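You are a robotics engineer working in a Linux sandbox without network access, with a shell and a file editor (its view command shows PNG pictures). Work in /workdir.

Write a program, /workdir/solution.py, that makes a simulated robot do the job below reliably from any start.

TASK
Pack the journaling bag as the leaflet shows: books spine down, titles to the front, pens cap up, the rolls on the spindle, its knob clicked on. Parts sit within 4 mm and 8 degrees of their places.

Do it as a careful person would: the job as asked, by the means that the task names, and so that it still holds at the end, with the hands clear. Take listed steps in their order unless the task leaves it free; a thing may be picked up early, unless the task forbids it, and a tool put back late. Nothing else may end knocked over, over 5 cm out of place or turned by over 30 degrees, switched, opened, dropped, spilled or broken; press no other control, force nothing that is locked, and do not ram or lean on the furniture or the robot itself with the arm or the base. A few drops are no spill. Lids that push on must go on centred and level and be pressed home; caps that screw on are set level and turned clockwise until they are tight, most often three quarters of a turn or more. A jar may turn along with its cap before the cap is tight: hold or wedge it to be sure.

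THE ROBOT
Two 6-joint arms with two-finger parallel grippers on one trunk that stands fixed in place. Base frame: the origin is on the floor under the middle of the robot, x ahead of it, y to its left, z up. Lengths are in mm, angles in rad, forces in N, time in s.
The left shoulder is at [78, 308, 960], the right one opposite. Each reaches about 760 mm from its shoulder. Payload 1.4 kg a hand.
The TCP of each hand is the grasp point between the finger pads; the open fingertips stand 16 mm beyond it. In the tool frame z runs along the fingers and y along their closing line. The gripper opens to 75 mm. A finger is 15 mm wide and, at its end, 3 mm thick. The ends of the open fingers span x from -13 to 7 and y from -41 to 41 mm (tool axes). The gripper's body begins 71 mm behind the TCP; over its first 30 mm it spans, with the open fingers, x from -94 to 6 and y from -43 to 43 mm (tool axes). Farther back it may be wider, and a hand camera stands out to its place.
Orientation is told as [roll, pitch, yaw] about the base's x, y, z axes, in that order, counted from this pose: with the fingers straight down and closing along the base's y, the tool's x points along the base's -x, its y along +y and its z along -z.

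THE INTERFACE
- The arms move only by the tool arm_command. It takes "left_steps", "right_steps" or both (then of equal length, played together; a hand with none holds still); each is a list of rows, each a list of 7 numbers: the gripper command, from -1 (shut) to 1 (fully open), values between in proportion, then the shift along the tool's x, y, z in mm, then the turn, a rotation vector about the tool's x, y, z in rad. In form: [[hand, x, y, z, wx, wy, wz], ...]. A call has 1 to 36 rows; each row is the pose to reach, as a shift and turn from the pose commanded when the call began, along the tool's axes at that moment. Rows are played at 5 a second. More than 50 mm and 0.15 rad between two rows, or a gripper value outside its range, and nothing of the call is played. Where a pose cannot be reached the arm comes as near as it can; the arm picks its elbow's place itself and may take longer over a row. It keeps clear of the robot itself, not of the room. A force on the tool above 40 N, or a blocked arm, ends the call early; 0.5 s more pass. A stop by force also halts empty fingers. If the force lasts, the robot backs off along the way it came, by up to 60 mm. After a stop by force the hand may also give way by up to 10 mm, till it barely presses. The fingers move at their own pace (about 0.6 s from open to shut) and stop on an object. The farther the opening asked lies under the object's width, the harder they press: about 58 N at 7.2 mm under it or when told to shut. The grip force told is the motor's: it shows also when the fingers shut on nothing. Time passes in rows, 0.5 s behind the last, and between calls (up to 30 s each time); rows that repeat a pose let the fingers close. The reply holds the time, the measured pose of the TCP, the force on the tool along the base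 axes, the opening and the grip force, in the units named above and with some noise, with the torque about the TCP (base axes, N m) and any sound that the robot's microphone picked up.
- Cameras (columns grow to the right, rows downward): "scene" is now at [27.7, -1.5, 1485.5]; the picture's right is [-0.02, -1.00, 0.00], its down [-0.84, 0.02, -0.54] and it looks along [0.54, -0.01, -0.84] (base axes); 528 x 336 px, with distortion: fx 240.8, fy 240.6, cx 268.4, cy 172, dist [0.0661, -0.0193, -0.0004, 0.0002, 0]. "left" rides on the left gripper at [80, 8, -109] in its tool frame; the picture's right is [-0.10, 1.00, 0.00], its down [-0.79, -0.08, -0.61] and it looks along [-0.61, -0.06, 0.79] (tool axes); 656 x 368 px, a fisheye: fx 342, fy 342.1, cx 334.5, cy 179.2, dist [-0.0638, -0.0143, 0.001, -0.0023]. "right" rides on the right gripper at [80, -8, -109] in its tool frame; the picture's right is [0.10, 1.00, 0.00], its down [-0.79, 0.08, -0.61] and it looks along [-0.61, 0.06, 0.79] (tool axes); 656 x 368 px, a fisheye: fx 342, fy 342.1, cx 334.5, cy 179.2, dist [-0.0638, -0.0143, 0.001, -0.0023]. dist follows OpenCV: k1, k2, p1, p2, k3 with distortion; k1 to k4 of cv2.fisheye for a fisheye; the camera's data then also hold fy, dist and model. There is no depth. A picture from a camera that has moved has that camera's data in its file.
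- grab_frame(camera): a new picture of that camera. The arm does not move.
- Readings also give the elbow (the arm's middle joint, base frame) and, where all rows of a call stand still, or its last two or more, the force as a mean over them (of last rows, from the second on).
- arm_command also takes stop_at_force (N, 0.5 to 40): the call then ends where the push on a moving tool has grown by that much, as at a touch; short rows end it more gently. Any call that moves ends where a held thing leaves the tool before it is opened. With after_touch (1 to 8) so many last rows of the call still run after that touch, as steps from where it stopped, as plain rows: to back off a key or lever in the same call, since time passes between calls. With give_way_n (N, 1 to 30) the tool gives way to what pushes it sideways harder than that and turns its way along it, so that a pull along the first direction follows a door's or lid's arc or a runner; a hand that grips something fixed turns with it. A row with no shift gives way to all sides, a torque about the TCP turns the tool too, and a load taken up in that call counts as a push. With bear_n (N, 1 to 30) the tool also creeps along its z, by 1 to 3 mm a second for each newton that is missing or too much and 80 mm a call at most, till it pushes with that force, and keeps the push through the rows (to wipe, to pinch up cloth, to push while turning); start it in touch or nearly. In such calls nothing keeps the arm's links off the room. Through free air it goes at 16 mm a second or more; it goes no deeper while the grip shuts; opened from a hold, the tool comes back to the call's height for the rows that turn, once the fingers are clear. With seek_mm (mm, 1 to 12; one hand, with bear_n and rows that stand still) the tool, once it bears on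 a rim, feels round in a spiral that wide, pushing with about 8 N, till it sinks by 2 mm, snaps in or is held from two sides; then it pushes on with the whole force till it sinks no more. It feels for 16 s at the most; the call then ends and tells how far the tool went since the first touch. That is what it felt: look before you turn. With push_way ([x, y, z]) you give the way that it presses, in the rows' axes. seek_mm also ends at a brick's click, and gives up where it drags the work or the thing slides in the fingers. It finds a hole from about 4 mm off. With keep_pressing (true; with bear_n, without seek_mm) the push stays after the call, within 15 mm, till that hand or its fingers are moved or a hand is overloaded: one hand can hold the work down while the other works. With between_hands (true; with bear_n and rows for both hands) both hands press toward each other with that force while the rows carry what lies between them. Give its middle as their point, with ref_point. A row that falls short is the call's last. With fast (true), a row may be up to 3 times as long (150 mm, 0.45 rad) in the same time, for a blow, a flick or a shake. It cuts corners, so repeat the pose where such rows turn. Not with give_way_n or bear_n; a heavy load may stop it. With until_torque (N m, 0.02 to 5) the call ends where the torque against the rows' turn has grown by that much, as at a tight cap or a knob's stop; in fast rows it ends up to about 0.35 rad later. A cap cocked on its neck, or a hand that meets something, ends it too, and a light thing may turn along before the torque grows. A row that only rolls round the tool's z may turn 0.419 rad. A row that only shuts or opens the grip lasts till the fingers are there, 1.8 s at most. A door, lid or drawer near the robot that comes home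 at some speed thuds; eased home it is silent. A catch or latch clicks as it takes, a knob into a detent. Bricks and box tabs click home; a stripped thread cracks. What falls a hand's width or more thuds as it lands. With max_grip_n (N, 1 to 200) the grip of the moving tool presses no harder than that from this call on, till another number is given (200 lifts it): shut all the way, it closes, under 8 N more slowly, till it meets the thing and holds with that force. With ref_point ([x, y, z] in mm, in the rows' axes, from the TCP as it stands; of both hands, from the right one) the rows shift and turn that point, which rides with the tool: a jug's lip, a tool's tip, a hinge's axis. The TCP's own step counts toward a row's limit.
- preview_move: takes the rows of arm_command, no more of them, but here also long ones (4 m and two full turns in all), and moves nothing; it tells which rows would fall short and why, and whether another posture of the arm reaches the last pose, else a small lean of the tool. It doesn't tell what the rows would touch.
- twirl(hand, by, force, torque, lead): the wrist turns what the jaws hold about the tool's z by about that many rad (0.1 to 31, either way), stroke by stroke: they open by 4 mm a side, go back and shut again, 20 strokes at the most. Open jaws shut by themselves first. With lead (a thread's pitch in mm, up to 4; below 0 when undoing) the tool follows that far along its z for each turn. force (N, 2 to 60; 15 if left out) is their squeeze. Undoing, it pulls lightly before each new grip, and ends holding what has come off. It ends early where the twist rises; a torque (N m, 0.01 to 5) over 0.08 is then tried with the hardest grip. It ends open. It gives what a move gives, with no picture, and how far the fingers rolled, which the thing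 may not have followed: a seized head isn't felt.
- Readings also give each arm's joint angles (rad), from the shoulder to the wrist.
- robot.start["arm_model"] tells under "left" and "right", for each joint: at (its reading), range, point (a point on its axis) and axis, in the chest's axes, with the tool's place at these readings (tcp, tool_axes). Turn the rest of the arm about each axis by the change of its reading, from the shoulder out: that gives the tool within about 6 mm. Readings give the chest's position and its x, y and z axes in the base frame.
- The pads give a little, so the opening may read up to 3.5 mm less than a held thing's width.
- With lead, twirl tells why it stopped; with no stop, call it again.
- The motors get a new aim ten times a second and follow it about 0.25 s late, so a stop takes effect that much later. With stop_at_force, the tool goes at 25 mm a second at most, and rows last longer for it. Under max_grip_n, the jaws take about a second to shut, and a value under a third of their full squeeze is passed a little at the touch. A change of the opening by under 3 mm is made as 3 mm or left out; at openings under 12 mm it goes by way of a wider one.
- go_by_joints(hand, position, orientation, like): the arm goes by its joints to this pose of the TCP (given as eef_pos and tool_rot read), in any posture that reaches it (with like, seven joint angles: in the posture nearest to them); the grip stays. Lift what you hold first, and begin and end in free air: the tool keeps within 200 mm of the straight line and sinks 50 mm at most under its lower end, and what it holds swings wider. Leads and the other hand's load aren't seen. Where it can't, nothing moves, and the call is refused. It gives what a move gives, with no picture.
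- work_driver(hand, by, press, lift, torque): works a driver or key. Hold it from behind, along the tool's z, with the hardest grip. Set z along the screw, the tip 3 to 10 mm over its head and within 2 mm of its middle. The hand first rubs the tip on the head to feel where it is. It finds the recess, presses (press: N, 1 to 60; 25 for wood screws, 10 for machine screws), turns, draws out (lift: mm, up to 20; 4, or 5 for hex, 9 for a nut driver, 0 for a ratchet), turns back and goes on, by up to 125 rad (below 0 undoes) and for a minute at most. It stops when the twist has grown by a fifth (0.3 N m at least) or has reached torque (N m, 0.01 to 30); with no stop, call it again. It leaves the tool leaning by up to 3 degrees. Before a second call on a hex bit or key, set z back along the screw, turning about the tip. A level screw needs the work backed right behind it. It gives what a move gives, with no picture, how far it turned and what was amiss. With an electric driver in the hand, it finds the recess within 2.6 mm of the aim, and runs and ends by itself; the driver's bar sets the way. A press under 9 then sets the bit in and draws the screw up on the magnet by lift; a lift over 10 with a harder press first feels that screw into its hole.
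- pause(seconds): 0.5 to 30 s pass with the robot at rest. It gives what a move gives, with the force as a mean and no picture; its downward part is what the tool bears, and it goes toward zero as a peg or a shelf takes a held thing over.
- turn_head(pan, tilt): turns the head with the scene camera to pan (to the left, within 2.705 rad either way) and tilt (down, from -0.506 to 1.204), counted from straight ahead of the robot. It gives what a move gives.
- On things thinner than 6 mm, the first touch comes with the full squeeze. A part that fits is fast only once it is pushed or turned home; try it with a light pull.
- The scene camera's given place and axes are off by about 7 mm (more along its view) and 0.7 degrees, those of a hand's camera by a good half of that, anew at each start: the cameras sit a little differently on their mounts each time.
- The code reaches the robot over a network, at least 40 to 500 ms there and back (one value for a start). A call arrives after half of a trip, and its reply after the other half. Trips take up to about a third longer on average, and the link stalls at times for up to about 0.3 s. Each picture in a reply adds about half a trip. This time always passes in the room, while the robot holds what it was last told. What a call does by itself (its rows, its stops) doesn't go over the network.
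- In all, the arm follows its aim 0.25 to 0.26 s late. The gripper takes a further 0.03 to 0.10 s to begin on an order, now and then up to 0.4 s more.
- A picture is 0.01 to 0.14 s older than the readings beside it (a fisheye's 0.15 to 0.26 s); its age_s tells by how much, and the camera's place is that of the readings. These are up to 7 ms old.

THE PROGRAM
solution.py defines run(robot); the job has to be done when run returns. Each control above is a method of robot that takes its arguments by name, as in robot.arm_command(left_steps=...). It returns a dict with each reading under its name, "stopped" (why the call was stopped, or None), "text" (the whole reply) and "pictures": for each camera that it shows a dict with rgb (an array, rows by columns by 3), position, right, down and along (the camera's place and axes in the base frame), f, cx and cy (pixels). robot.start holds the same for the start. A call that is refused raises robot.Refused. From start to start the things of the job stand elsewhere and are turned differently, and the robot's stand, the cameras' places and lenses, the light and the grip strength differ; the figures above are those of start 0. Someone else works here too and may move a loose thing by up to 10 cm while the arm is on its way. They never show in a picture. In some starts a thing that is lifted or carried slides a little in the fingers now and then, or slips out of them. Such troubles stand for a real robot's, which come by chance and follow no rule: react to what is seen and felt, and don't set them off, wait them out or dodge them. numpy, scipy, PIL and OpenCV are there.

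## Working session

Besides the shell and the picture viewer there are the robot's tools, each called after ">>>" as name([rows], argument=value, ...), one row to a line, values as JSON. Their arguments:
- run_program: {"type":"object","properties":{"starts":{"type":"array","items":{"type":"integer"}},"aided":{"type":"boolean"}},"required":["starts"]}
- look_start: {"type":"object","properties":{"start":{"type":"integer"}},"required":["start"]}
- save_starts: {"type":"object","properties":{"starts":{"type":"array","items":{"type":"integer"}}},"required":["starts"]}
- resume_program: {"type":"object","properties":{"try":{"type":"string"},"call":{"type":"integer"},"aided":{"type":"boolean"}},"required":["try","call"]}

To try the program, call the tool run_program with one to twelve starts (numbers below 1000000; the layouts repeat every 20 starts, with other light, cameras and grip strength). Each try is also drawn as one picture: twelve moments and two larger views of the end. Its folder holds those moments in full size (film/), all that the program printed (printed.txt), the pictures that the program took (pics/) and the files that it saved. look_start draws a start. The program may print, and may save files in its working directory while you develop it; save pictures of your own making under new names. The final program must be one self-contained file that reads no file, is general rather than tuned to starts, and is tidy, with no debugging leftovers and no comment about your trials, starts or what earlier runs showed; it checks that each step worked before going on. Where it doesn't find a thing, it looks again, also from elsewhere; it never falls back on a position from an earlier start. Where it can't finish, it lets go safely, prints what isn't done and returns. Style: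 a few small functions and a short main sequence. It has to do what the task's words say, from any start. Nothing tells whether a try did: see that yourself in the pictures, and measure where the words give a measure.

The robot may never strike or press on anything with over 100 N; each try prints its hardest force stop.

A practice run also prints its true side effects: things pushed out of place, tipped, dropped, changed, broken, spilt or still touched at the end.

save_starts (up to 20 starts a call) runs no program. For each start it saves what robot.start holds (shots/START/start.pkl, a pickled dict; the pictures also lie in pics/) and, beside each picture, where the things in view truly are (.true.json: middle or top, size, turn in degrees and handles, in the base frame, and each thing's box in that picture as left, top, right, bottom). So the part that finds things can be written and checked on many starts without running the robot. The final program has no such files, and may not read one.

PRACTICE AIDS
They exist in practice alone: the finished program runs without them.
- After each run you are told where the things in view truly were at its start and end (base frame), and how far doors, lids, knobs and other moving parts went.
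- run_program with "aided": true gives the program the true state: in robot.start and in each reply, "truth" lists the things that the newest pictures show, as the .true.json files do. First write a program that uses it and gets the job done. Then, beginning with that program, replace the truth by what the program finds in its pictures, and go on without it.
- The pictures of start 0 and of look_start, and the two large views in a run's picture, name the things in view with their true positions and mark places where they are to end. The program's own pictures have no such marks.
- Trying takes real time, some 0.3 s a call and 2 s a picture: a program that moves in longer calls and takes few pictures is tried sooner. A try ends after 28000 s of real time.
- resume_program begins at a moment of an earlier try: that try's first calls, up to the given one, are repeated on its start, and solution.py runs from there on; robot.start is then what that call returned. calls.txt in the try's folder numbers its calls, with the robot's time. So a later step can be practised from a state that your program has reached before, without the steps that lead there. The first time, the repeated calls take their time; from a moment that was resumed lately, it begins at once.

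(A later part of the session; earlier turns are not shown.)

```bash
cd /workdir; awk -F'[][]' '$2>=98 && $2<=530' runs/027_start107/notes.txt | grep -vE "push|appraise" | cut -c1-190
```

```text
[98] ENTER pocket diary False
[99]    slide 12 [-0.9  2.2 18.6] [ 0.1 -0.2 -0.5]
[102]   look l bag:0.57/1647/2.2 pocket:0.43/606/4.2 correc:0.35>0.43/205/3.4 peg st:0.42/120/0.7
[102]    hover [5.  1.3] [-5.2 -3.6] xyz [-2.5 -3.   7.3] deg [ 3.2 -1.5 -0.4] F [-2.7  1.1 -2.9]
[105] ENTER pocket diary True
[106]    slide -24 [ -0.8  -1.4 -21.4] [ 1.2 -0.8 -1. ]
[106] SINK pocket diary True xyz [  1.6  -0.6 -21.4] deg [ 0.1 -0.1  0. ] F [ 1.2 -0.8 -1. ]
[109]   look l bag:0.48/1223/1.7 block:0.35/133/0.5 pocket:0.36/430/1.7 leafle:0.41>0.50/231/10.7 correc:0.41/168/2.6 peg st:0.40/139/1.0
[109] PACKED pocket diary [ 0.5 -0.   0.3] [-0.2 -0.1]
[109] ===== sketchbook
[109] PLAN sketchbook left 5.9 w14 [-35.8  -0.  101.7] [ 0.7 -0.  -0.7] bag [-45.  36.]
[111]   look l bag:0.45/774/3.5 rack:0.07>0.56/378/5.0 sketch:0.31/648/2.0 leafle:0.45/111/0.8 correc:0.23>0.36/81/1.6
[113]   look l bag:0.46/446/4.2 rack:0.56/772/1.4 sketch:0.35/732/1.4 leafle:0.47/79/1.1
[116]   look l bag:0.45/332/5.1 rack:0.60/909/0.5 sketch:0.43/566/0.2 leafle:0.53/72/0.5
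[119]   look l bag:0.54/367/1.1 rack:0.60/646/0.2 sketch:0.39/524/1.3
[119] taken 13.5 [ 0.1 -0.1 -1.  -0.1  0.4 -0.1]
[119] insertion cost 1.6 gap 16
[120] TEXT stopped in row 4 (left hand): the held thing left the tool; the commanded pose is now the measured one
[120] STOPPED stopped in row 4 (left hand): the held thing left the tool; the commanded pose is now the measured one
[122] MISHAP the sketchbook has slipped out
[124]    slide 80 [-1.  -1.3 76.4] [ 1.4 -0.3  0.7]
[127]   look l bag:0.42>0.45/1951/3.2 rack:0.58/380/1.0 block:0.40>0.45/87/4.3 sketch:0.10>0.31/1239/11.2 leafle:0.46>0.62/320/13.2 correc:0.38>0.48/133/4.4 peg st:0.38/86/2.7 ink pa:0.54/86
[129]   look l rack:0.55/319/2.0 sketch:0.07>0.33/1405/11.4 teal r:0.10/192/3.4 cream :0.18>0.50/189/5.1 black :0.45/225/5.5 knob:0.40/124/3.8
[131]   look l bag:0.38>0.52/745/5.5 rack:0.61/655/3.3 sketch:0.07>0.10/858/3.8 correc:0.26/81/2.8 peg st:0.35>0.39/70/2.9
[133]   look l bag:0.49/1033/2.1 rack:0.11>0.49/1112/4.3 cream :0.17>0.40/127/6.1 correc:0.50/126/2.2 peg st:0.34/100/1.2
[136]   look l rack:0.37/1339/3.1 cream :0.42/323/1.2 black :0.46/103/4.5 knob:0.40/112/3.1
[138]   look l bag:0.42/1238/0.9 rack:0.44/1225/0.7 ink pa:0.50/69/0.5
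[140]   look l rack:0.27/762/1.6 teal r:0.13/320/7.4 cream :0.47/203/0.4 black :0.43/243/2.4 knob:0.40/117/0.2
[142]   look l bag:0.46/1690/1.7 rack:0.38/1236/0.9 teal r:0.52/87/5.8 correc:0.39>0.44/126/0.7 peg st:0.36/84/0.5
[144]   look l bag:0.44/807/2.4 rack:0.46/1251/1.3 block:0.36>0.43/119/3.3 leafle:0.58/214/1.9 cream :0.69/235/0.3 correc:0.41>0.47/126/1.2 peg st:0.28>0.36/84/1.5
[144] MISSING sketchbook [560.6  99.5] -91.0
[146]   look l bag:0.44/1288/0.2 rack:0.41/1318/0.7 block:0.47/77/0.1 teal r:0.36/135/1.5 cream :0.49/274/0.3 black :0.36>0.39/218/2.0 knob:0.45/99/0.4 correc:0.46>0.51/163/1.7 peg st:0.39/9
[148]   look l bag:0.48/1347/2.2 rack:0.35/1148/0.8 leafle:0.49/98/1.3 teal r:0.57/425/0.5 correc:0.46/131/0.3 peg st:0.34>0.36/75/0.4
[148] MISSING sketchbook [560.5  99.5] -91.0
[151]   look r bag:0.55/2183/2.8 rack:0.38>0.58/154/2.4 block:0.50/82/0.4 correc:0.41>0.52/114/0.6 peg st:0.54/97/0.4
[153]   look r bag:0.61/1419/1.7 block:0.56/1178/1.0
[155]   look r bag:0.50/829/1.6 rack:0.68/67/0.5 block:0.45/457/1.2 leafle:0.39>0.81/632/12.2 cream :0.38>0.45/88/5.0 ink pa:0.32>0.36/145/1.7
[158]   look l rack:0.27>0.43/90/5.3 teal r:0.49/233/1.3 cream :0.45/308/0.7 black :0.46/385/0.9 knob:0.40>0.44/113/1.2
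[161]   look l rack:0.36/668/0.6 teal r:0.48/429/0.9 cream :0.49/309/0.7 black :0.49/442/0.5 knob:0.47/126/0.5 correc:0.33>0.39/81/2.1
[164]   look r bag:0.68/191/2.2 block:0.54/769/0.4 leafle:0.67/371/2.5 peg st:0.56/152/0.5 ink pa:0.45>0.54/152/0.8
[166]   look r bag:0.49/745/1.4 block:0.54/474/0.8 leafle:0.82/588/1.8 ink pa:0.30>0.41/167/1.3
[168]   look r bag:0.43/295/2.0 block:0.57/1038/1.5 leafle:0.71/160/1.3 peg st:0.68>0.75/241/0.8 ink pa:0.24>0.50/135/3.0
[171]   look r rack:0.48/804/2.5 teal r:0.17/223/0.6 cream :0.58/267/0.1 black :0.44/185/0.2 knob:0.41/80/0.1
[173]   look r bag:0.55/2771/0.7 rack:0.41>0.59/69/2.0 block:0.62/372/0.1 correc:0.26>0.48/65/2.1 ink pa:0.49/101/2.2
[175]   look r bag:0.55/666/2.2 rack:0.36/1007/0.9 teal r:0.15/302/0.7 black :0.51/128/0.1
[175] MISSING sketchbook [559.7  99.5] -91.0
[175] MISHAP the sketchbook is not to be seen
[176]    slide 80 [-1.9  1.2 75.4] [3.  1.3 0.6]
[179]   look r bag:0.59/2074/1.5 rack:0.68/673/0.8 sketch:0.10>0.41/1235/11.4
[179] PLAN sketchbook right 4.1 w14 [  5.7  -0.  101.7] [-0.7  0.  -0.7] bag [-45.  36.]
[181]   look r rack:0.68/198/0.7 sketch:0.39/750/3.7 teal r:0.55/85/0.4 cream :0.57/274/0.5 black :0.42>0.47/75/2.1
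[184]   look r rack:0.69/499/0.4 sketch:0.22>0.24/556/2.1 cream :0.54/239/0.2
[188]   look r rack:0.66/381/1.4 sketch:0.25/586/1.7 teal r:0.45/67/1.7 cream :0.55/241/0.5
[188] taken 13.5 [-1.5 -0.  -1.3 -0.  -0.2 -0.1]
[188] insertion cost 1.3 gap 10
[190]   look r bag:0.59/101/0.7 rack:0.65/248/1.4 sketch:0.24/566/3.1 black :0.44/143/3.3
[193]   look r bag:0.54/627/0.5 rack:0.61/247/0.6 sketch:0.26>0.29/586/3.1 cream :0.44/68/2.5 black :0.50/106/0.3
[193]    hover [-5.  -1.7] [5.2 5.6] xyz [-4.7  8.7 21.9] deg [-3.4  5.2 -0.5] F [-2.7 -0.5 -0.9]
[196] ENTER sketchbook False
[197]    slide 30.73298143917691 [-4.6  3.6 40.2] [-3.7 -0.2 -2.8]
[202]   look r bag:0.61/838/0.9 rack:0.60/191/0.8 sketch:0.22>0.26/759/10.2 cream :0.42>0.46/80/2.0 black :0.48/103/0.4
[202]    hover [-5.   0.8] [ 5.2 -1.6] xyz [-3.2  5.1 16.1] deg [ 2.5  5.9 -0.2] F [ 1.7 -0.7 -1.5]
[205] ENTER sketchbook False
[206]    slide 21.89927649270487 [-3.8  4.7 30.9] [ 0.4  0.4 -0.5]
[210]   look r bag:0.60/833/0.9 rack:0.57/289/0.6 sketch:0.23>0.26/816/10.8 black :0.43/143/1.8
[210]    hover [-5.  -1.7] [5.2 5.6] xyz [-2.5 -3.   8.5] deg [-5.7  4.9 -0.7] F [-3.4 -0.3 -1.7]
[213] ENTER sketchbook False
[214]    slide 20.09872864921317 [-2.8  2.4 32. ] [-0.5 -0.6 -2. ]
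[217]   look r bag:0.62/962/1.1 rack:0.62/239/0.7 sketch:0.24/674/14.6 black :0.45/132/0.8
[217]    hover [-5.   0.8] [ 5.2 -1.6] xyz [-2.   0.4  9.6] deg [1.9 3.9 0.2] F [ 3.4  0.9 -1. ]
[220] ENTER sketchbook False
[221]    slide 19.309590811846647 [-0.5  3.5 32. ] [-2.2 -0.6 -2.8]
[224]   look r bag:0.57/804/0.8 rack:0.56/324/0.4 sketch:0.24/531/13.7 black :0.47/133/0.8
[224]    hover [-5.  -1.7] [5.2 5.6] xyz [-1.2 -0.  12. ] deg [-5.   3.4 -0.4] F [-3.1 -0.4 -1.8]
[227] ENTER sketchbook False
[228]    slide 17.75993936552004 [-2.2  2.6 29.3] [-3.5  0.  -2.7]
[232]   look r bag:0.56/934/1.0 rack:0.59/378/0.8 sketch:0.23>0.25/776/4.6 cream :0.41/111/2.1 black :0.47>0.56/87/3.2
[232]    hover [ 5.  -1.3] [-5.2  3.6] xyz [ 7.3 -0.4 16.4] deg [-3.3 -5.1 -0.2] F [-3.  -1.3 -1.9]
[235] ENTER sketchbook False
[236]    slide 23.213205706213216 [-1.5  1.1 30.4] [-0.9 -0.5 -2.2]
[236] MISHAP the sketchbook does not go in
[237]    slide 80 [-8.1 -4.4 76.6] [ 3.1  0.5 -1. ]
[243]   look l bag:0.43/2256/3.8 rack:0.60/565/1.0 cream :0.47/198/1.2 correc:0.36>0.46/151/3.9 peg st:0.35>0.51/90/2.8
[243] insertion cost 0.9 gap 5
[246]   look r bag:0.52/337/1.7 rack:0.65/309/1.2 sketch:0.23/682/8.2 black :0.43>0.48/128/2.5
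[249]   look r bag:0.60/764/1.0 rack:0.65/263/0.7 sketch:0.24>0.26/689/3.5 black :0.44/147/1.1
[249]    hover [-5.  -1.3] [5.2 3.6] xyz [-7.9 -2.2 14.5] deg [-3.3  4.9  0.4] F [-1.9 -0.3 -1.6]
[252] ENTER sketchbook False
[253]    slide 23.30452950698907 [-4.   4.9 35.2] [-4.6 -0.5 -3. ]
[258]   look r bag:0.60/891/1.1 rack:0.62/209/0.4 sketch:0.23>0.31/1111/24.1 cream :0.43/72/1.1 black :0.51/117/0.3
[258]    hover [-5.   0.8] [ 5.2 -1.6] xyz [-0.6  2.3 12.3] deg [ 2.   4.  -0.2] F [-0.1  0.7 -1.5]
[261] ENTER sketchbook False
[262]    slide 21.570197454095137 [-1.2  5.6 33.8] [-2.7 -0.1 -2.1]
[266]   look r bag:0.56/737/0.4 rack:0.61/288/0.2 sketch:0.27/605/17.6 black :0.42/132/0.6
[266]    hover [-5.  -1.7] [5.2 5.6] xyz [-0.6  1.  16.3] deg [-4.6  4.2 -0.5] F [-1.9 -0.2 -1.9]
[269] ENTER sketchbook False
[270]    slide 19.461716942394446 [-1.7  2.8 31.5] [-1.9  0.  -2.4]
[275]   look r bag:0.62/915/1.1 rack:0.62/236/0.4 sketch:0.24>0.27/539/7.2 black :0.48/134/0.6
[275]    hover [-5.   0.8] [ 5.2 -1.6] xyz [ 0.6 -1.1 10.9] deg [ 1.2  4.  -0. ] F [ 4.8  0.6 -1. ]
[278] ENTER sketchbook False
[279]    slide 18.250173790300437 [ 0.6  4.8 35.2] [-2.8 -0.6 -3. ]
[283]   look r bag:0.57/746/0.6 rack:0.60/302/0.4 sketch:0.25>0.27/600/19.1 black :0.47/130/0.5
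[283]    hover [-5.  -1.7] [5.2 5.6] xyz [ 0.6  1.7 14.8] deg [-5.   4.2 -0.8] F [-1.6  0.1 -1.5]
[286] ENTER sketchbook False
[287]    slide 17.68932038164985 [-3.1  3.5 27.4] [ 0.9 -0.3 -0.8]
[291]   look r bag:0.59/984/1.5 rack:0.61/297/0.7 sketch:0.25>0.28/461/16.1 cream :0.42/142/0.4 black :0.46>0.50/71/1.9
[291]    hover [5.  0.8] [-5.2 -1.6] xyz [ 7.6  3.1 16.5] deg [ 2.1 -4.9 -0.3] F [ 1.  -1.2  0.2]
[294] ENTER sketchbook False
[295]    slide 22.736497395257402 [-3.4  1.9 32. ] [-1.8  0.  -2.9]
[295] MISHAP the sketchbook does not go in
[296]    slide 80 [-10.   -3.9  75.2] [5.6 0.5 0.2]
[302]   look l bag:0.46/2134/2.4 rack:0.48/709/0.9 cream :0.46/229/0.8 correc:0.41>0.51/144/1.3 peg st:0.43>0.52/124/2.5
[302] insertion cost 0.9 gap 5
[302] insertion cost inf gap 0
[305]   look r rack:0.71/362/1.9 sketch:0.28/705/13.8 teal r:0.48/102/0.5 cream :0.59/277/0.4
[309]   look r rack:0.73/303/1.1 sketch:0.34/1131/21.4 teal r:0.49/117/0.1 cream :0.60/284/0.2
[309]    hover [-5.   2.1] [ 5.2 -8. ] xyz [-28.1  -2.4  12.1] deg [ 7.2 17.3  1.1] F [ 2.3  1.4 -1.9]
[312] ENTER sketchbook False
[313]    slide 12 [-21.3 -16.9  -2.7] [-1.2 -0.2 -1.7]
[315]   look r rack:0.69/536/2.2 sketch:0.29/1125/2.9 teal r:0.49/112/0.1 cream :0.57/293/1.1 black :0.50/73/0.2
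[315]    hover [-5.   2.1] [ 5.2 -8. ] xyz [-1.5  4.5 12.6] deg [11.1  7.8 -0.1] F [-1.9 -1.6 -3. ]
[318] ENTER sketchbook False
[319]    slide 12 [-18.7 -16.9   8.4] [-0.5 -0.9 -1.4]
[321]   look r rack:0.67/487/1.1 sketch:0.31/1130/3.5 teal r:0.44/107/1.4 cream :0.60/290/1.1 black :0.38/92/1.1
[321]    hover [-5.   2.1] [ 5.2 -8. ] xyz [-5.7  6.8 18.9] deg [11.8  8.8 -0.2] F [-2.5 -1.5 -2.3]
[324] ENTER sketchbook False
[325]    slide 12 [-21.2 -17.9   2.7] [-1.8 -0.1 -1.8]
[328]   look r rack:0.65/484/1.9 sketch:0.31/1170/4.1 teal r:0.48/107/0.1 cream :0.52/293/1.4 black :0.38/105/0.5
[328]    hover [-5.   2.1] [ 5.2 -8. ] xyz [-5.6  6.7 18.6] deg [11.8  8.9 -0.4] F [-3.1 -1.6 -1.6]
[331] ENTER sketchbook True
[332]    slide -27 [-18.8 -18.  -18.4] [-5.1 -3.2  2.2]
[333]    slide -34 [-18.7 -17.9 -18.9] [ 0.2 -0.2  5. ]
[334]    slide -42 [-18.6 -17.4 -19.1] [ 0.  -1.1  5.9]
[334] SINK sketchbook True xyz [  1.5  -0.2 -16. ] deg [ 8.9  8.  -0.7] F [ 0.  -1.1  5.9]
[337]   look r rack:0.57/515/2.0 sketch:0.12>0.35/784/8.4 teal r:0.52/120/0.4 cream :0.58/282/1.3
[337] PLAN sketchbook right 3.8 w14 [  5.7   0.  101.7] [-0.7  0.  -0.7] bag [-45.  36.]
[340]   look r rack:0.62/249/1.0 sketch:0.38/620/0.4 teal r:0.46>0.53/97/2.0 cream :0.58/282/0.6
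[342]   look r rack:0.70/501/1.3 sketch:0.27>0.31/533/6.3 teal r:0.36>0.43/84/2.3 cream :0.57/257/0.8
[345]   look r rack:0.67/636/0.4 sketch:0.24>0.40/463/9.0 teal r:0.36>0.51/69/2.2 cream :0.57/259/0.3
[348]   look r rack:0.69/771/1.6 sketch:0.34/548/1.6 teal r:0.42/105/0.7 cream :0.58/277/0.5
[351]   look r rack:0.65/543/1.2 sketch:0.40/546/12.7 teal r:0.46>0.50/115/0.9 cream :0.61/289/0.6
[351] taken 13.5 [ 3.8  0.1  0.5 -0.1  0.3  0.1]
[351] insertion cost 1.7 gap 16
[353]   look r bag:0.52/334/0.9 rack:0.60/299/1.4 sketch:0.39>0.42/731/19.9 black :0.31>0.42/124/3.5
[356]   look r bag:0.57/810/1.5 rack:0.42>0.57/243/2.2 sketch:0.38/658/11.4 black :0.48/144/0.2
[356]    hover [-5.  -1.7] [5.2 5.6] xyz [-5.6  0.4 16.2] deg [-4.7  4.8 -0.1] F [-3.8  0.  -1.6]
[359] ENTER sketchbook True
[360]    slide -24 [ -0.1  -8.5 -22.2] [ 1.1 -2.7  0. ]
[360] SINK sketchbook True xyz [ 10.9  -0.7 -22.4] deg [-0.3 -1.4 -0.5] F [ 1.1 -2.7  0. ]
[364]   look r bag:0.59/839/1.2 rack:0.48/371/1.3 sketch:0.19>0.27/547/14.7 cream :0.33>0.40/148/2.3 black :0.45/144/2.6
[364] MISHAP the sketchbook is not where it was
[365]    slide 80 [-0.6  2.9 84.2] [2.3 0.4 0.9]
[368]   look r bag:0.60/752/1.4 rack:0.51/1187/1.7 sketch:0.19/1169/19.3 teal r:0.25>0.34/176/3.4 cream :0.50/220/1.2 black :0.47/162/1.2 correc:0.44>0.53/171/1.8
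[370]   look r bag:0.43/847/1.5 rack:0.65/291/1.1 sketch:0.11/1091/0.4 teal r:0.33/61/5.0 cream :0.34>0.41/129/2.4 black :0.45>0.50/132/3.3 correc:0.33>0.52/233/1.2
[372]   look r bag:0.59/2004/1.5 rack:0.57/663/1.7 sketch:0.34>0.36/1132/8.1 teal r:0.24>0.41/70/4.4 black :0.44/144/1.1
[372] PACKED sketchbook [0.  0.5 0.1] [ 0. -0.]
[372] ===== travel journal
[372] PLAN travel journal left 6.0 w16 [ -7.4  -0.  109.1] [ 0.9  0.  -0.4] bag [-45.   57.3]
[375]   look l bag:0.58/260/0.5 rack:0.52/149/0.4 travel:0.46/363/1.0 correc:0.42/115/0.8 peg st:0.48/75/3.7
[377]   look l bag:0.62/256/0.5 rack:0.54/805/0.5 travel:0.52/673/1.3 correc:0.41/143/2.4
[380]   look l bag:0.55/229/1.3 rack:0.54/536/0.5 travel:0.52/529/0.7 correc:0.43/138/3.4 peg st:0.48/79/3.5
[383]   look l bag:0.48/231/1.3 rack:0.47>0.52/719/0.8 travel:0.54/716/0.8 correc:0.44/138/2.7 peg st:0.49/78/0.4
[385] TEXT stopped in row 7 (left hand): the held thing left the tool; the commanded pose is now the measured one
[385] STOPPED stopped in row 7 (left hand): the held thing left the tool; the commanded pose is now the measured one
[387] MISHAP the travel journal has slipped out
[389]    slide 80 [-0.7  0.6 72.5] [-0.4  0.2 -0.4]
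[392]   look l bag:0.60/176/1.6 rack:0.54/1644/2.6 travel:0.44>0.47/1054/4.3 cream :0.27>0.52/313/3.1
[392] PLAN travel journal left 5.6 w16 [ -7.4  -0.  109.1] [ 0.9  0.  -0.4] bag [-45.   57.3]
[396]   look l bag:0.52/264/3.1 rack:0.55/159/0.3 travel:0.48/272/0.4 correc:0.35>0.38/138/1.5 peg st:0.41>0.45/76/1.6
[400]   look l bag:0.57/195/1.5 rack:0.33>0.56/542/3.3 travel:0.55/677/1.7 correc:0.35>0.39/138/3.8 peg st:0.39>0.51/79/4.0
[404]   look l bag:0.57/188/0.4 rack:0.52/672/0.5 travel:0.56/761/0.3 correc:0.42/140/1.0 peg st:0.46/76/2.5
[407]   look l bag:0.54/262/1.2 rack:0.52/344/0.3 travel:0.45>0.54/683/9.3 correc:0.41/138/1.4 peg st:0.45/75/1.9
[407] taken 15.6 [ 9.3  0.5  0.5 -0.3  0.6  0.6]
[407] insertion cost 4.1 gap 16
[409]   look l bag:0.00/0/0.0 travel:0.54/690/1.4 leafle:0.44/93/3.2
[412]   look l bag:0.47/199/0.6 travel:0.54/695/0.3 leafle:0.47/70/2.6 peg st:0.25>0.35/62/2.4
[412]    hover [5.  0.8] [-5.2 -1.6] xyz [ 3.  -5.1  6.7] deg [ 0.6 -4.6  0.1] F [ 3.2 -1.5 -2.4]
[415] ENTER travel journal False
[416]    slide 12 [-0.5  0.1  8.5] [ 0.3  0.8 -4.4]
[418]   look l bag:0.43/143/5.3 travel:0.54/702/0.4 leafle:0.40>0.45/71/2.2
[418]    hover [ 5.  -1.3] [-5.2  3.6] xyz [ 4.6 -3.7 14.5] deg [-3.3 -5.  -0.5] F [ 0.4  1.  -1.6]
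[421] ENTER travel journal False
[422]    slide 12 [-1.2  0.   6.4] [-0.1 -0.8 -2.3]
[426]   look l bag:0.50/210/0.2 travel:0.54/686/0.6 leafle:0.44>0.48/73/2.6
[426]    hover [5.  0.8] [-5.2 -1.6] xyz [ 4.4 -4.5  9.6] deg [ 1.1 -4.  -0.3] F [ 2.8 -1.1 -2.4]
[429] ENTER travel journal False
[430]    slide 12 [-1.4  0.3  9.9] [ 3.9 -1.8 -3.3]
[435]   look l bag:0.46/136/0.5 travel:0.55/690/0.4 leafle:0.39/66/2.4
[435]    hover [ 5.  -1.7] [-5.2  5.6] xyz [ 6.5 -2.8 17.2] deg [-5.1 -4.9 -0.3] F [-0.7  0.2 -1.9]
[438] ENTER travel journal False
[439]    slide 12 [-2.3 -0.7  8.3] [-0.4 -0.1 -2.7]
[443]   look l bag:0.23/504/2.5 block:0.49/62/0.7 travel:0.56/660/2.1 leafle:0.35>0.41/80/4.4 correc:0.25/98/1.0 peg st:0.33>0.40/110/0.9
[443] MISHAP the bag is not where it was
[444]    slide 80 [-5.1  1.1 75.4] [ 1.4  0.  -0.9]
[450]   look r bag:0.51/1812/1.0 rack:0.62/537/2.0 block:0.59/693/1.8 leafle:0.35>0.59/304/4.2 teal r:0.34>0.40/141/4.2 correc:0.52/156/0.2 ink pa:0.42>0.51/112/1.4
[450] insertion cost 3.9 gap 16
[453]   look l bag:0.36>0.50/75/4.2 travel:0.57/665/0.6 leafle:0.44/78/2.7 ink pa:0.48/68/0.5
[457]   look l bag:0.48/199/1.8 travel:0.55/673/0.5 leafle:0.45/78/1.6
[457]    hover [5.  0.8] [-5.2 -1.6] xyz [ 5.2 -3.4 13.5] deg [ 1.3 -4.6 -0.6] F [ 3.1 -2.1 -1.9]
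[460] ENTER travel journal False
[461]    slide 12 [-1.1 -0.9 11.4] [ 0.5 -1.2 -3.3]
[463]   look l bag:0.38/156/2.9 travel:0.54/587/6.4 peg st:0.27/64/2.0
[463]    hover [ 5.  -1.7] [-5.2  5.6] xyz [ 7.4 -4.4 12.1] deg [-5.2 -5.  -0.6] F [-0.9  0.7 -1.8]
[466] ENTER travel journal True
[467]    slide -24 [  0.3  -2.9 -12. ] [ 1.5 -0.6 -0.9]
[468]    slide -36 [  0.4  -3.  -13. ] [0.5 1.3 5. ]
[469]    slide -44 [  0.2  -3.8 -13.4] [-0.3  2.   6.3]
[469] SINK travel journal False xyz [  8.3  -0.1 -12.9] deg [-0.  -2.5 -0.5] F [-0.3  2.   6.3]
[470]    slide 12 [-0.6 -0.2  4.3] [-0.3 -0.3 -2.8]
[472]   look l bag:0.51/183/0.9 travel:0.52/590/1.8 leafle:0.44/71/2.7
[472]    hover [5.  0.8] [-5.2 -1.6] xyz [ 1.6 -4.2  6.7] deg [ 0.7 -4.1  0.1] F [ 2.7 -1.6 -1.8]
[475] ENTER travel journal False
[476]    slide 12 [-1.5 -0.3  8. ] [ 0.4  0.8 -3.5]
[480]   look l bag:0.33>0.37/137/3.1 travel:0.53/568/2.2 leafle:0.29>0.31/68/0.8
[480]    hover [ 5.  -1.7] [-5.2  5.6] xyz [ 8.1 -1.4 19.5] deg [-4.6 -6.2 -0.2] F [-2.4  1.9 -1.7]
[483] ENTER travel journal True
[484]    slide -24 [  1.5  -2.5 -12.7] [ 0.3 -0.2 -1.7]
[485]    slide -36 [  0.9  -2.6 -14.1] [0.5 1.3 5.8]
[486]    slide -44 [  0.9  -3.  -14.4] [0.5 3.2 5.7]
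[486] SINK travel journal False xyz [  7.    0.4 -13.9] deg [-0.2 -2.1 -0.4] F [0.5 3.2 5.7]
[487]    slide 12 [-0.7 -0.3  7.1] [-0.8  0.5 -2.3]
[491]   look l bag:0.39>0.43/198/3.5 travel:0.52/593/1.5 leafle:0.42/90/2.0 peg st:0.25>0.27/67/3.3
[491]    hover [5.  0.8] [-5.2 -1.6] xyz [ 4.1 -2.2 10.3] deg [ 1.2 -3.5 -0.5] F [ 2.9 -1.7 -2.2]
[494] ENTER travel journal False
[495]    slide 15.994549667836395 [-1.2 -1.1  9.7] [-0.9 -0.1 -3.7]
[499]   look l bag:0.37/425/5.5 travel:0.55/641/4.6 leafle:0.39>0.47/125/4.4 peg st:0.37>0.39/96/1.1
[499]    hover [-5.   0.8] [ 5.2 -1.6] xyz [-6.1 -2.7 16.1] deg [ 1.5  6.9 -1. ] F [-3.2  0.1 -2.3]
[502] ENTER travel journal True
[503]    slide -24 [ -0.9  -6.3 -11.2] [-0.7 -2.1 -1.3]
[504]    slide -36 [ -0.7  -6.1 -12.6] [-2.1 -0.5  3.3]
[505]    slide -44 [ -0.2  -6.  -13. ] [-1.4 -0.8  5.3]
[505] SINK travel journal False xyz [  9.6   1.  -12.6] deg [ 0.8 -1.9 -0.7] F [-1.4 -0.8  5.3]
[506]    slide 12 [-0.8 -0.1  8. ] [ 0.2 -1.2 -3.4]
[506] MISHAP the travel journal does not go in
[507]    slide 80 [ 1.4  4.2 71.8] [-1.7  1.  -2.5]
[513]   look r bag:0.48/1816/1.1 rack:0.58/498/1.0 teal r:0.28>0.36/150/3.1 correc:0.54/156/1.2
[513] insertion cost 1.7 gap 16
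[516]   look l bag:0.00/0/0.0 travel:0.53/534/7.9
[518]   look l bag:0.43>0.47/233/1.6 travel:0.36>0.53/483/4.7 leafle:0.40>0.47/85/5.3 peg st:0.28>0.33/71/3.5
[518]    hover [5.  0.8] [-5.2 -1.6] xyz [ 0.7 -0.7 -0.6] deg [ 1.2 -3.9  0.1] F [ 2.9 -1.7 -2.2]
[521] ENTER travel journal True
[522]    slide -24 [ -1.8  -0.9 -17.8] [ 1.2 -1.2 -2.5]
[523]    slide -36 [ -1.5  -2.  -19.6] [0.2 1.4 4.7]
[524]    slide -44 [ -2.   -3.2 -19.9] [-0.1  2.2  4.3]
[524] SINK travel journal False xyz [  6.6  -2.9 -19.5] deg [-0.3 -1.8 -0.7] F [-0.1  2.2  4.3]
[525]    slide 12 [-3.2  1.   6.5] [-2.4  1.7 -3.4]
[530]   look l bag:0.17>0.22/174/3.2 travel:0.54/492/1.2 leafle:0.36/68/1.2
[530]    hover [ 5.  -1.7] [-5.2  5.6] xyz [ 4.8 -0.2 16.9] deg [-4.7 -4.2 -0.1] F [-4.1  0.5 -2.6]
```

```bash
cd /workdir/dev; export OMP_NUM_THREADS=1 OPENBLAS_NUM_THREADS=1; rm -f ../v/a.png; python show.py 27 107 3 0.9 119 127 129 179 184 188 193 210 337 356 368 372; ls -la ../v/a.png
```

```text
-rw-r--r-- 1 agent agent 3304781 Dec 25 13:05 ../v/a.png
```

View /workdir/v/a.png

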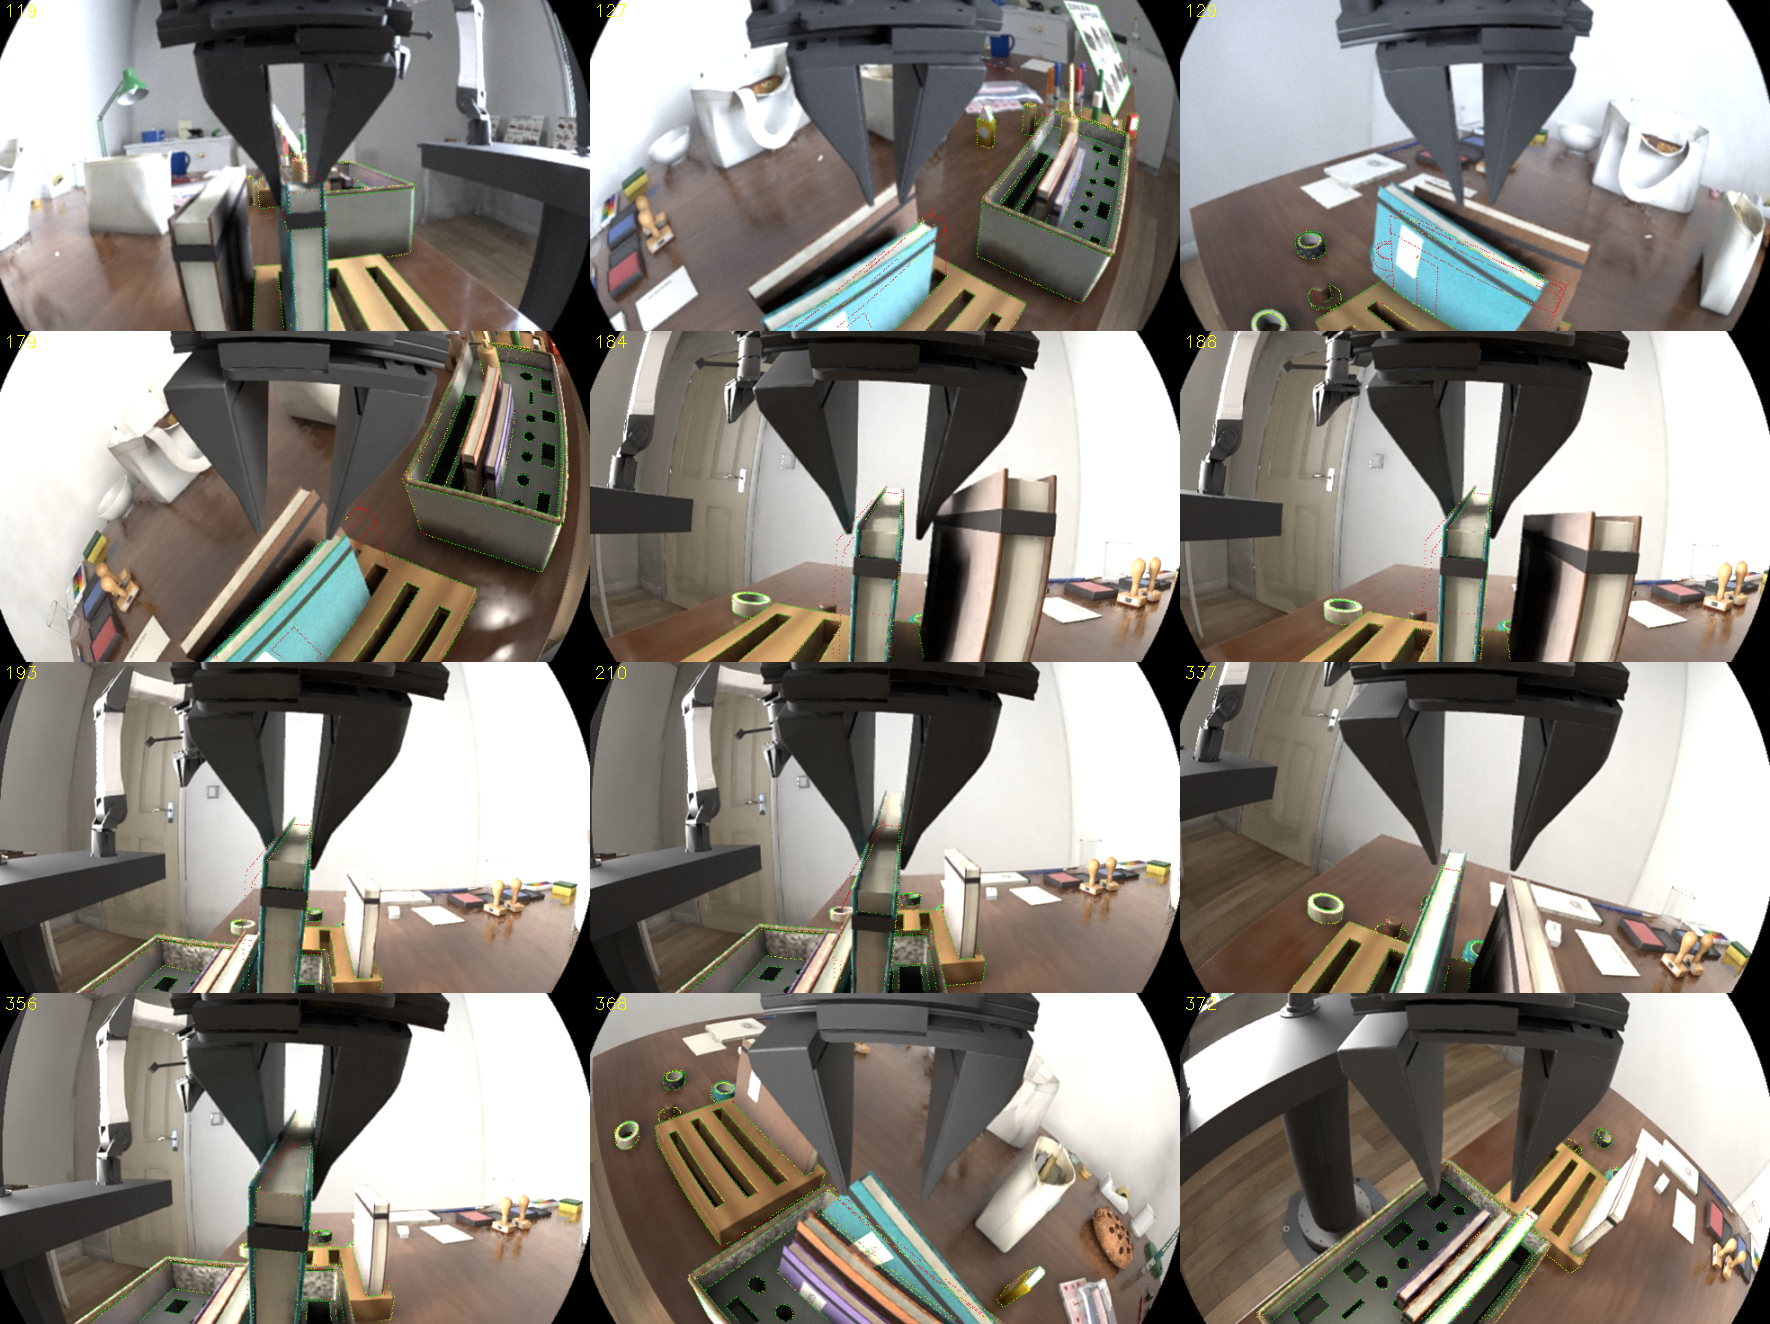

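```bash
cd /workdir; cat src/p4_belief.py | sed -n 1,120p; sed -n 1,215p src/p5_vision.py
```

```text
# ---------------------------------------------------------------- what is known, and how well

def sigmas(along, up, tip, turn):
    """Standard deviations of a pose: sideways, upward, tipping and turning."""
    return np.array([along, along, up, tip, tip, turn], float)


def level_spread(shape, pose, along, up, tip, turn):
    """The same along the room's axes, about a shape's middle. One that stands on a round foot has no turn."""
    turn *= not (shape.round and is_upright(pose))
    return adjoint(inverse(pose) @ shift(*shape.middle(pose))) * sigmas(along, up, tip, turn)


def covariance(spread):
    """A spread is a row of standard deviations, or a matrix whose columns are such steps."""
    root = np.diag(spread) if np.ndim(spread) == 1 else spread
    return root @ root.T


class Belief:
    """A Kalman filter over the errors of all nodes: arms, cameras and things."""

    def __init__(self):
        self.cov, self.nodes = np.zeros((0, 0)), []

    def enrol(self, node, spread):
        count = len(self.cov)
        self.cov = np.pad(self.cov, (0, len(spread)))
        self.nodes.append(node)
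        slots = np.arange(count, count + len(spread))
        self.fade(slots, spread)
        return slots

    def fade(self, slots, spread, keep=0.0):
        """Keep only a share of what is known of some numbers."""
        self.cov[slots] *= keep
        self.cov[:, slots] *= keep
        self.loosen(slots, np.sqrt(1 - keep ** 2) * np.asarray(spread))

    def loosen(self, slots, spread):
        self.cov[np.ix_(slots, slots)] += covariance(spread)

    def spread_of(self, slope):
        return slope @ self.cov @ slope.T

    def fuse(self, slope, info, pull, final=True):
        """Take in a measurement of `slope @ errors`, given as information matrix and vector.
        One that isn't final only moves the estimates."""
        link = self.cov @ slope.T
        gain = link @ inverse(np.eye(len(info)) + info @ slope @ link)
        if final:
            self.cov -= gain @ info @ link.T
            self.cov = (self.cov + self.cov.T) / 2
        for node in self.nodes:
            node.absorb(gain[node.slots] @ pull)


class Node:
    """A frame with an uncertain pose on its carrier, or in the room where it has none."""

    def __init__(self, belief, local, spread, carrier=None):
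        self.belief, self.local, self.carrier = belief, local, carrier
        self.slots = belief.enrol(self, spread)

    @property
    def pose(self):
        return self.local if self.carrier is None else self.carrier.pose @ self.local

    def slope(self):
        """How the pose, in its own axes, depends on the belief's errors."""
        slope = np.zeros((6, len(self.belief.cov)))
        slope[:, self.slots] = np.eye(6)
        return slope if self.carrier is None else slope + adjoint(inverse(self.local)) @ self.carrier.slope()

    def slope_from(self, other):
        return self.slope() - adjoint(inverse(self.pose) @ other.pose) @ other.slope()

    def absorb(self, step):
        self.local = self.local @ pose_of(step)

    def put(self, local, spread, carrier=None):
        self.local, self.carrier = local, carrier
        self.belief.fade(self.slots, spread)

    def loosen(self, spread):
        self.belief.loosen(self.slots, spread)


class Thing(Node):
    """A node with a shape; its origin lies at its foot, with x along its length and y to its back."""

    def __init__(self, belief, name, shape):
        super().__init__(belief, np.eye(4), np.zeros(6))
        self.name, self.found, self.ever_found, self.snapped = name, False, False, False
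        self.shape = self.free_shape = shape
        self.rest = None        # its carrier and its pose there when it was picked up
        self.lost_at = np.zeros(3)

    def put(self, local, spread, carrier=None):
        super().put(local, spread, carrier)
        self.found = self.ever_found = True


class ArmModel:
    """Where a tool truly is for its joint readings. The unknowns are joint offsets, the base's
    place, sag under gravity, play in the first joint and a small rest that changes along the way."""
    WANDER = np.array([0.5, 0.5, 0.5, 0.003, 0.003, 0.003])
    SPREAD = np.r_[[0.035] * 6, 4, 4, 4, 0.02, 0.02, 0.01, [0.015] * 4, 0.002, WANDER]
    USUAL = np.r_[[0] * 16, -0.0027, [0] * 6]

    def __init__(self, belief, side):
        self.belief, self.side = belief, side
        self.errors, self.slots = self.USUAL.copy(), belief.enrol(self, self.SPREAD)
        self.joints, self.swing, self.pose = None, 0.0, None

    def true_pose(self, joints, errors=None):
        errors = self.errors if errors is None else errors
        shoulder, elbow, wrist, tool = link_frames(self.side, joints)


# ---------------------------------------------------------------- fitting outlines to pictures

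TONE_AXES = np.array([[0.3, 1.8, 0.9], [0.5, -1.8, 0.9], [0.2, 0.0, -1.8]], np.float32)
MODEL_ERROR = np.diag(np.square([0.12, 0.12, 0.25, 0.002, 0.002, 0.001]))
RANDOM = np.random.default_rng(0)


def tone(rgb):
    """Brightness and two colour differences; their contrasts don't depend on exposure or colour cast."""
    return np.log(np.asarray(rgb, np.float32) + 12) @ TONE_AXES


def grid(*ticks):
    return np.stack(np.meshgrid(*ticks), -1).reshape(-1, len(ticks))


def lookup(image, pixels, method=cv2.INTER_LINEAR):
    pixels = pixels.astype(np.float32)
    rows = pixels.reshape(-1, pixels.shape[-2], 2)
    values = [cv2.remap(image, rows[i:i + 30000], None, method, borderMode=cv2.BORDER_REPLICATE)
              for i in range(0, len(rows), 30000)]
    return np.concatenate(values).reshape(pixels.shape[:-1] + image.shape[2:])


def given_pose(picture):
    pose = shift(*picture['position'])
    pose[:3, :3] = Rotation.from_matrix(np.c_[picture['right'], picture['down'], picture['along']]).as_matrix()
    return pose


@functools.lru_cache(maxsize=5)
def grain_of(view):
    """Which way the edges run at each pixel, be they ever so faint: cosine and sine of twice their angle."""
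    down, across = np.gradient(cv2.GaussianBlur(layers_of(view)[1][..., 0], (0, 0), 0.4))
    ways = cv2.GaussianBlur(np.dstack([down ** 2 - across ** 2, -2 * across * down, across ** 2 + down ** 2]), (0, 0), 0.8)
    return ways[..., :2] / (ways[..., 2:] + 0.012 ** 2)


@functools.lru_cache(maxsize=5)
def layers_of(view):
    """A view's colours and tones with the grain smoothed out, and its tones smoothed more."""
    rgb = cv2.GaussianBlur(np.asarray(view.picture['rgb'], np.float32), (0, 0), 0.6)
    return rgb, tone(rgb), cv2.GaussianBlur(tone(view.picture['rgb']), (0, 0), 1.1)


class View:
    """A picture with the pose it was taken from, and the shapes and poses of the hands in it."""
    COARSE = np.array([164, 92])        # the size of its depth map

    def __init__(self, picture, pose, hands):
        self.picture, self.pose, self.hands = picture, pose, hands
        self.lens, self.fisheye = np.array(picture['dist'], float), picture['model'] == 'fisheye'
        self.focal, self.middle = np.array([picture['f'], picture['fy']]), np.array([picture['cx'], picture['cy']])
        self.size, self.depths = np.array(picture['rgb'].shape[1::-1]), None
        self.shown, self.missed = [], []        # the things that it bears out, and those that it doesn't

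    def project(self, points):
        """The pixels of points given in the camera's axes."""
        across, k = np.linalg.norm(points[..., :2], axis=-1, keepdims=True) + 1e-9, self.lens
        angle = np.arctan2(across, points[..., 2:])
        if self.fisheye:
            radius = angle * np.polyval([k[3], k[2], k[1], k[0], 1], np.minimum(angle, 1.2) ** 2)
        else:
            radius = np.tan(np.minimum(angle, 1.2))
            radius = radius * np.polyval([k[4], k[1], k[0], 1], np.minimum(radius, 1.8) ** 2)
        return points[..., :2] / across * radius * self.focal + self.middle

    def rays(self, pixels):
        """The directions in the room that pixels look along."""
        angles = np.linspace(0, 1.05, 50)
        radii = (self.project(np.c_[np.sin(angles), 0 * angles, np.cos(angles)]) - self.middle)[:, 0] / self.focal[0]
        offsets = (pixels - self.middle) / self.focal
        angle = np.interp(np.linalg.norm(offsets, axis=1), radii, angles)[:, None]
        return np.c_[unit(offsets) * np.sin(angle), np.cos(angle)] @ self.pose[:3, :3].T

    def screen(self, scene):
        """Work out how far the view reaches at and round each pixel before a hand or a shape of the scene is in the way."""
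        pixels = (grid(*map(np.arange, self.COARSE)) + 0.5) * self.size / self.COARSE - 0.5
        depth, colour = cast(self.hands + scene, self.pose[:3, 3], self.rays(pixels))
        depth = np.where((colour == TABLE_COLOUR).all(1), FAR, depth) * self.shows(pixels, 2)
        self.depths = cv2.erode(depth.reshape(self.COARSE[::-1]).astype(np.float32), np.ones((3, 3)), borderValue=0)

    def depth_at(self, pixels):
        return lookup(self.depths, (pixels + 0.5) * np.float32(self.COARSE / self.size) - 0.5, cv2.INTER_NEAREST)

    def sharpness(self, points):
        """From 0 to 1: how well the view shows some points of the room."""
        points = apply(inverse(self.pose), points)
        distance, pixels = np.linalg.norm(points, axis=-1), self.project(points)
        return (self.depth_at(pixels) > distance - 10) * self.shows(pixels) * np.minimum(1, 330 / distance) ** 4

    def shows(self, pixels, border=3):
        inside = ((pixels > border) & (pixels < self.size - 1 - border)).all(-1)
        return inside & (np.linalg.norm((pixels - self.middle) / self.focal, axis=-1) < (0.93 if self.fisheye else 2))


def dot(a, b):
    return np.einsum('...i,...i', a, b)


def agreement(inner, outer, own, expected):
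    """From 0 to 1: how much the tones on both sides of an edge show the contrast expected there,
    or the thing's own tone against some other background, or at least some contrast."""
    seen, due = inner - outer, dot(expected, expected)
    power = dot(seen, seen)
    contrast = np.exp(-(power + due - 2 * dot(seen, expected)) / (0.15 + 0.9 * due))
    leeway = 1 / (np.float32([0.7, 0.1, 0.1]) + np.float32([0, 0.25, 0.25]) * dot(own[..., 1:], own[..., 1:])[..., None])
    colour = np.exp(-dot((inner - own) ** 2, leeway)) - np.exp(-dot((outer - own) ** 2, leeway))
    like = np.maximum(np.maximum(contrast, 0.8 * colour), 0.45 * power / (power + 0.05))
    return like * power / (power + 0.003 + 0.03 * np.minimum(due, 1))


class Outline:
    """The edges that a shape should show in a view, with the contrast expected across each."""

    def __init__(self, view, shape, pose, scene, most=500):
        self.view, self.seen_as = view, inverse(view.pose) @ pose
        eye = inverse(self.seen_as)[:3, 3]
        points, runs = np.swapaxes(shape.contours(eye), 0, 1)
        pixels = self.project(points)
        along = self.project(points + runs) - pixels
        length = np.linalg.norm(along, axis=1) * view.shows(pixels)
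        gap = max(2.5, length.sum() / most / 2)
        picked = np.diff(np.floor(np.cumsum(length) / gap), prepend=0) > 0
        points, runs, pixels, along = points[picked], runs[picked], pixels[picked], along[picked]
        normals = unit(along[:, ::-1] * (1, -1))
        aside = unit(np.cross(points - eye, runs))
        aside *= 1.5 / (((self.project(points + aside) - pixels) * normals).sum(1, keepdims=True) + 1e-9)
        sights = apply(pose, np.vstack([points, points + aside, points - aside])) - view.pose[:3, 3]
        depth, colour = cast([(shape, pose), *view.hands, *scene], view.pose[:3, 3], unit(sights))
        depth, tones = depth.reshape(3, -1), tone(colour).reshape(3, -1, 3)
        inward = np.where(depth[1] < depth[2], 1, -1).astype(np.float32)[:, None]
        own, expected = np.where(inward > 0, tones[1], tones[2]), (tones[1] - tones[2]) * inward
        distance, normals = np.linalg.norm(points - eye, axis=1), normals * inward
        strength = np.linalg.norm(expected, axis=1)
        kept = (depth[0] > distance - 1) & (depth.min(0) > distance - 40) & (strength > 0.08)
        self.points, self.pixels, self.normals, self.expected = points[kept], pixels[kept], normals[kept], expected[kept]
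        self.own, self.distance, self.weights = own[kept], distance[kept], np.tanh(strength[kept] / 0.4) * gap / 2.5
        self.length = self.weights.sum() * 2.5
        lens = np.stack([self.project(self.points + 0.1 * axis) - self.pixels for axis in np.eye(3)], -1) / 0.1
        self.slopes = np.concatenate([lens, -lens @ skew(self.points)], -1)     # pixels per step of the pose

    def project(self, points):
        return self.view.project(apply(self.seen_as, points))

    def moved(self, steps):
        return self.pixels.astype(np.float32) + np.tensordot(steps, self.slopes, (1, 2)).astype(np.float32)

    def rate(self, steps):
        """How well the picture bears out each edge after each of some steps of the pose."""
        pixels, aside = self.moved(steps), 1.7 * self.normals.astype(np.float32)
        _, _, soft = layers_of(self.view)
        return agreement(lookup(soft, pixels + aside), lookup(soft, pixels - aside), self.own, self.expected)

    def match(self, step, reach):
        """How far the picture's edges lie from the outline after a step, and how like it they are."""
        along = np.arange(-reach - 1.5, reach + 1.6, 0.5)
        strips = self.moved(step[None])[0, :, None] + self.normals[:, None] * along[:, None]
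        rgb, tones = [lookup(layer, strips) for layer in layers_of(self.view)[:2]]
        like = agreement(tones[:, 6:], tones[:, :-6], self.own[:, None], self.expected[:, None])
        rise = np.linalg.norm(rgb[:, 2:] - rgb[:, :-2], axis=-1)
        before, peak, after = rise[:, 1:-3], rise[:, 2:-2], rise[:, 3:-1]
        like = like * ((peak >= before) & (peak > after))
        best = np.arange(len(like)), (like * np.sqrt(peak) * np.exp(-(along[3:-3] / reach) ** 2)).argmax(1)
        fraction = (before - after)[best] / np.minimum((before + after - 2 * peak)[best], -1e-6)
        return along[3:-3][best[1]] + 0.25 * np.clip(fraction, -1, 1), like[best]


def align(view, shape, pose, spread, scene):
    """The step of the pose, within its covariance, after which the outline fits best."""
    values, vectors = np.linalg.eigh(spread)
    root, best = vectors * np.sqrt(np.maximum(values, 0)), np.zeros(6)
    for scale in (1.4, 0.5, 0.2, 0.08):
        outline = Outline(view, shape, pose @ pose_of(root @ best), scene, most=200)
        if len(outline.weights) < 8:
            break
        effect = np.einsum('nij,ni->nj', outline.slopes, outline.normals) @ root * scale
        pixels = np.linalg.svd(effect, compute_uv=False) / np.sqrt(len(effect))
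        if pixels[0] < 0.6:
            break
        tries = RANDOM.normal(size=(int(min(60 * np.prod(1 + pixels), 6000)), 6)) * scale
        tries[0] = 0
        fit = outline.rate(tries @ root.T) @ outline.weights / outline.weights.sum()
        best = best + tries[(fit - 0.003 * np.square(best + tries).sum(1)).argmax()]
    return root @ best


@dataclass
class Fit:
    """An outline's fit: the step to the pose seen, what the picture tells of that step, the share
    of the outline that was found (if strict, in the direction where it is least), and its length in pixels."""
    step: np.ndarray
    info: np.ndarray
    pull: np.ndarray
    quality: float
    length: float


def fit_outline(view, shape, pose, spread, scene, strict=False):
    start = align(view, shape, pose, spread, scene)
    outline = Outline(view, shape, pose @ pose_of(start), scene)
    if len(outline.weights) < 8:
        return Fit(start, np.zeros((6, 6)), np.zeros(6), 0.0, 0.0)
    effect, step = np.einsum('nij,ni->nj', outline.slopes, outline.normals), np.zeros(6)
    for reach in (3.0, 2.0, 1.5, 1.5):
        offsets, like = outline.match(step, reach)
        offsets = offsets + effect @ step
        for _ in range(3):
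            miss = offsets - effect @ step
            weights = like / (1 + (miss / (0.3 * reach)) ** 2) / 0.6 ** 2
            info = effect.T * weights @ effect
            pull = effect.T * weights @ offsets + info @ start
            step = spread @ np.linalg.solve(np.eye(6) + info @ spread, pull) - start
```

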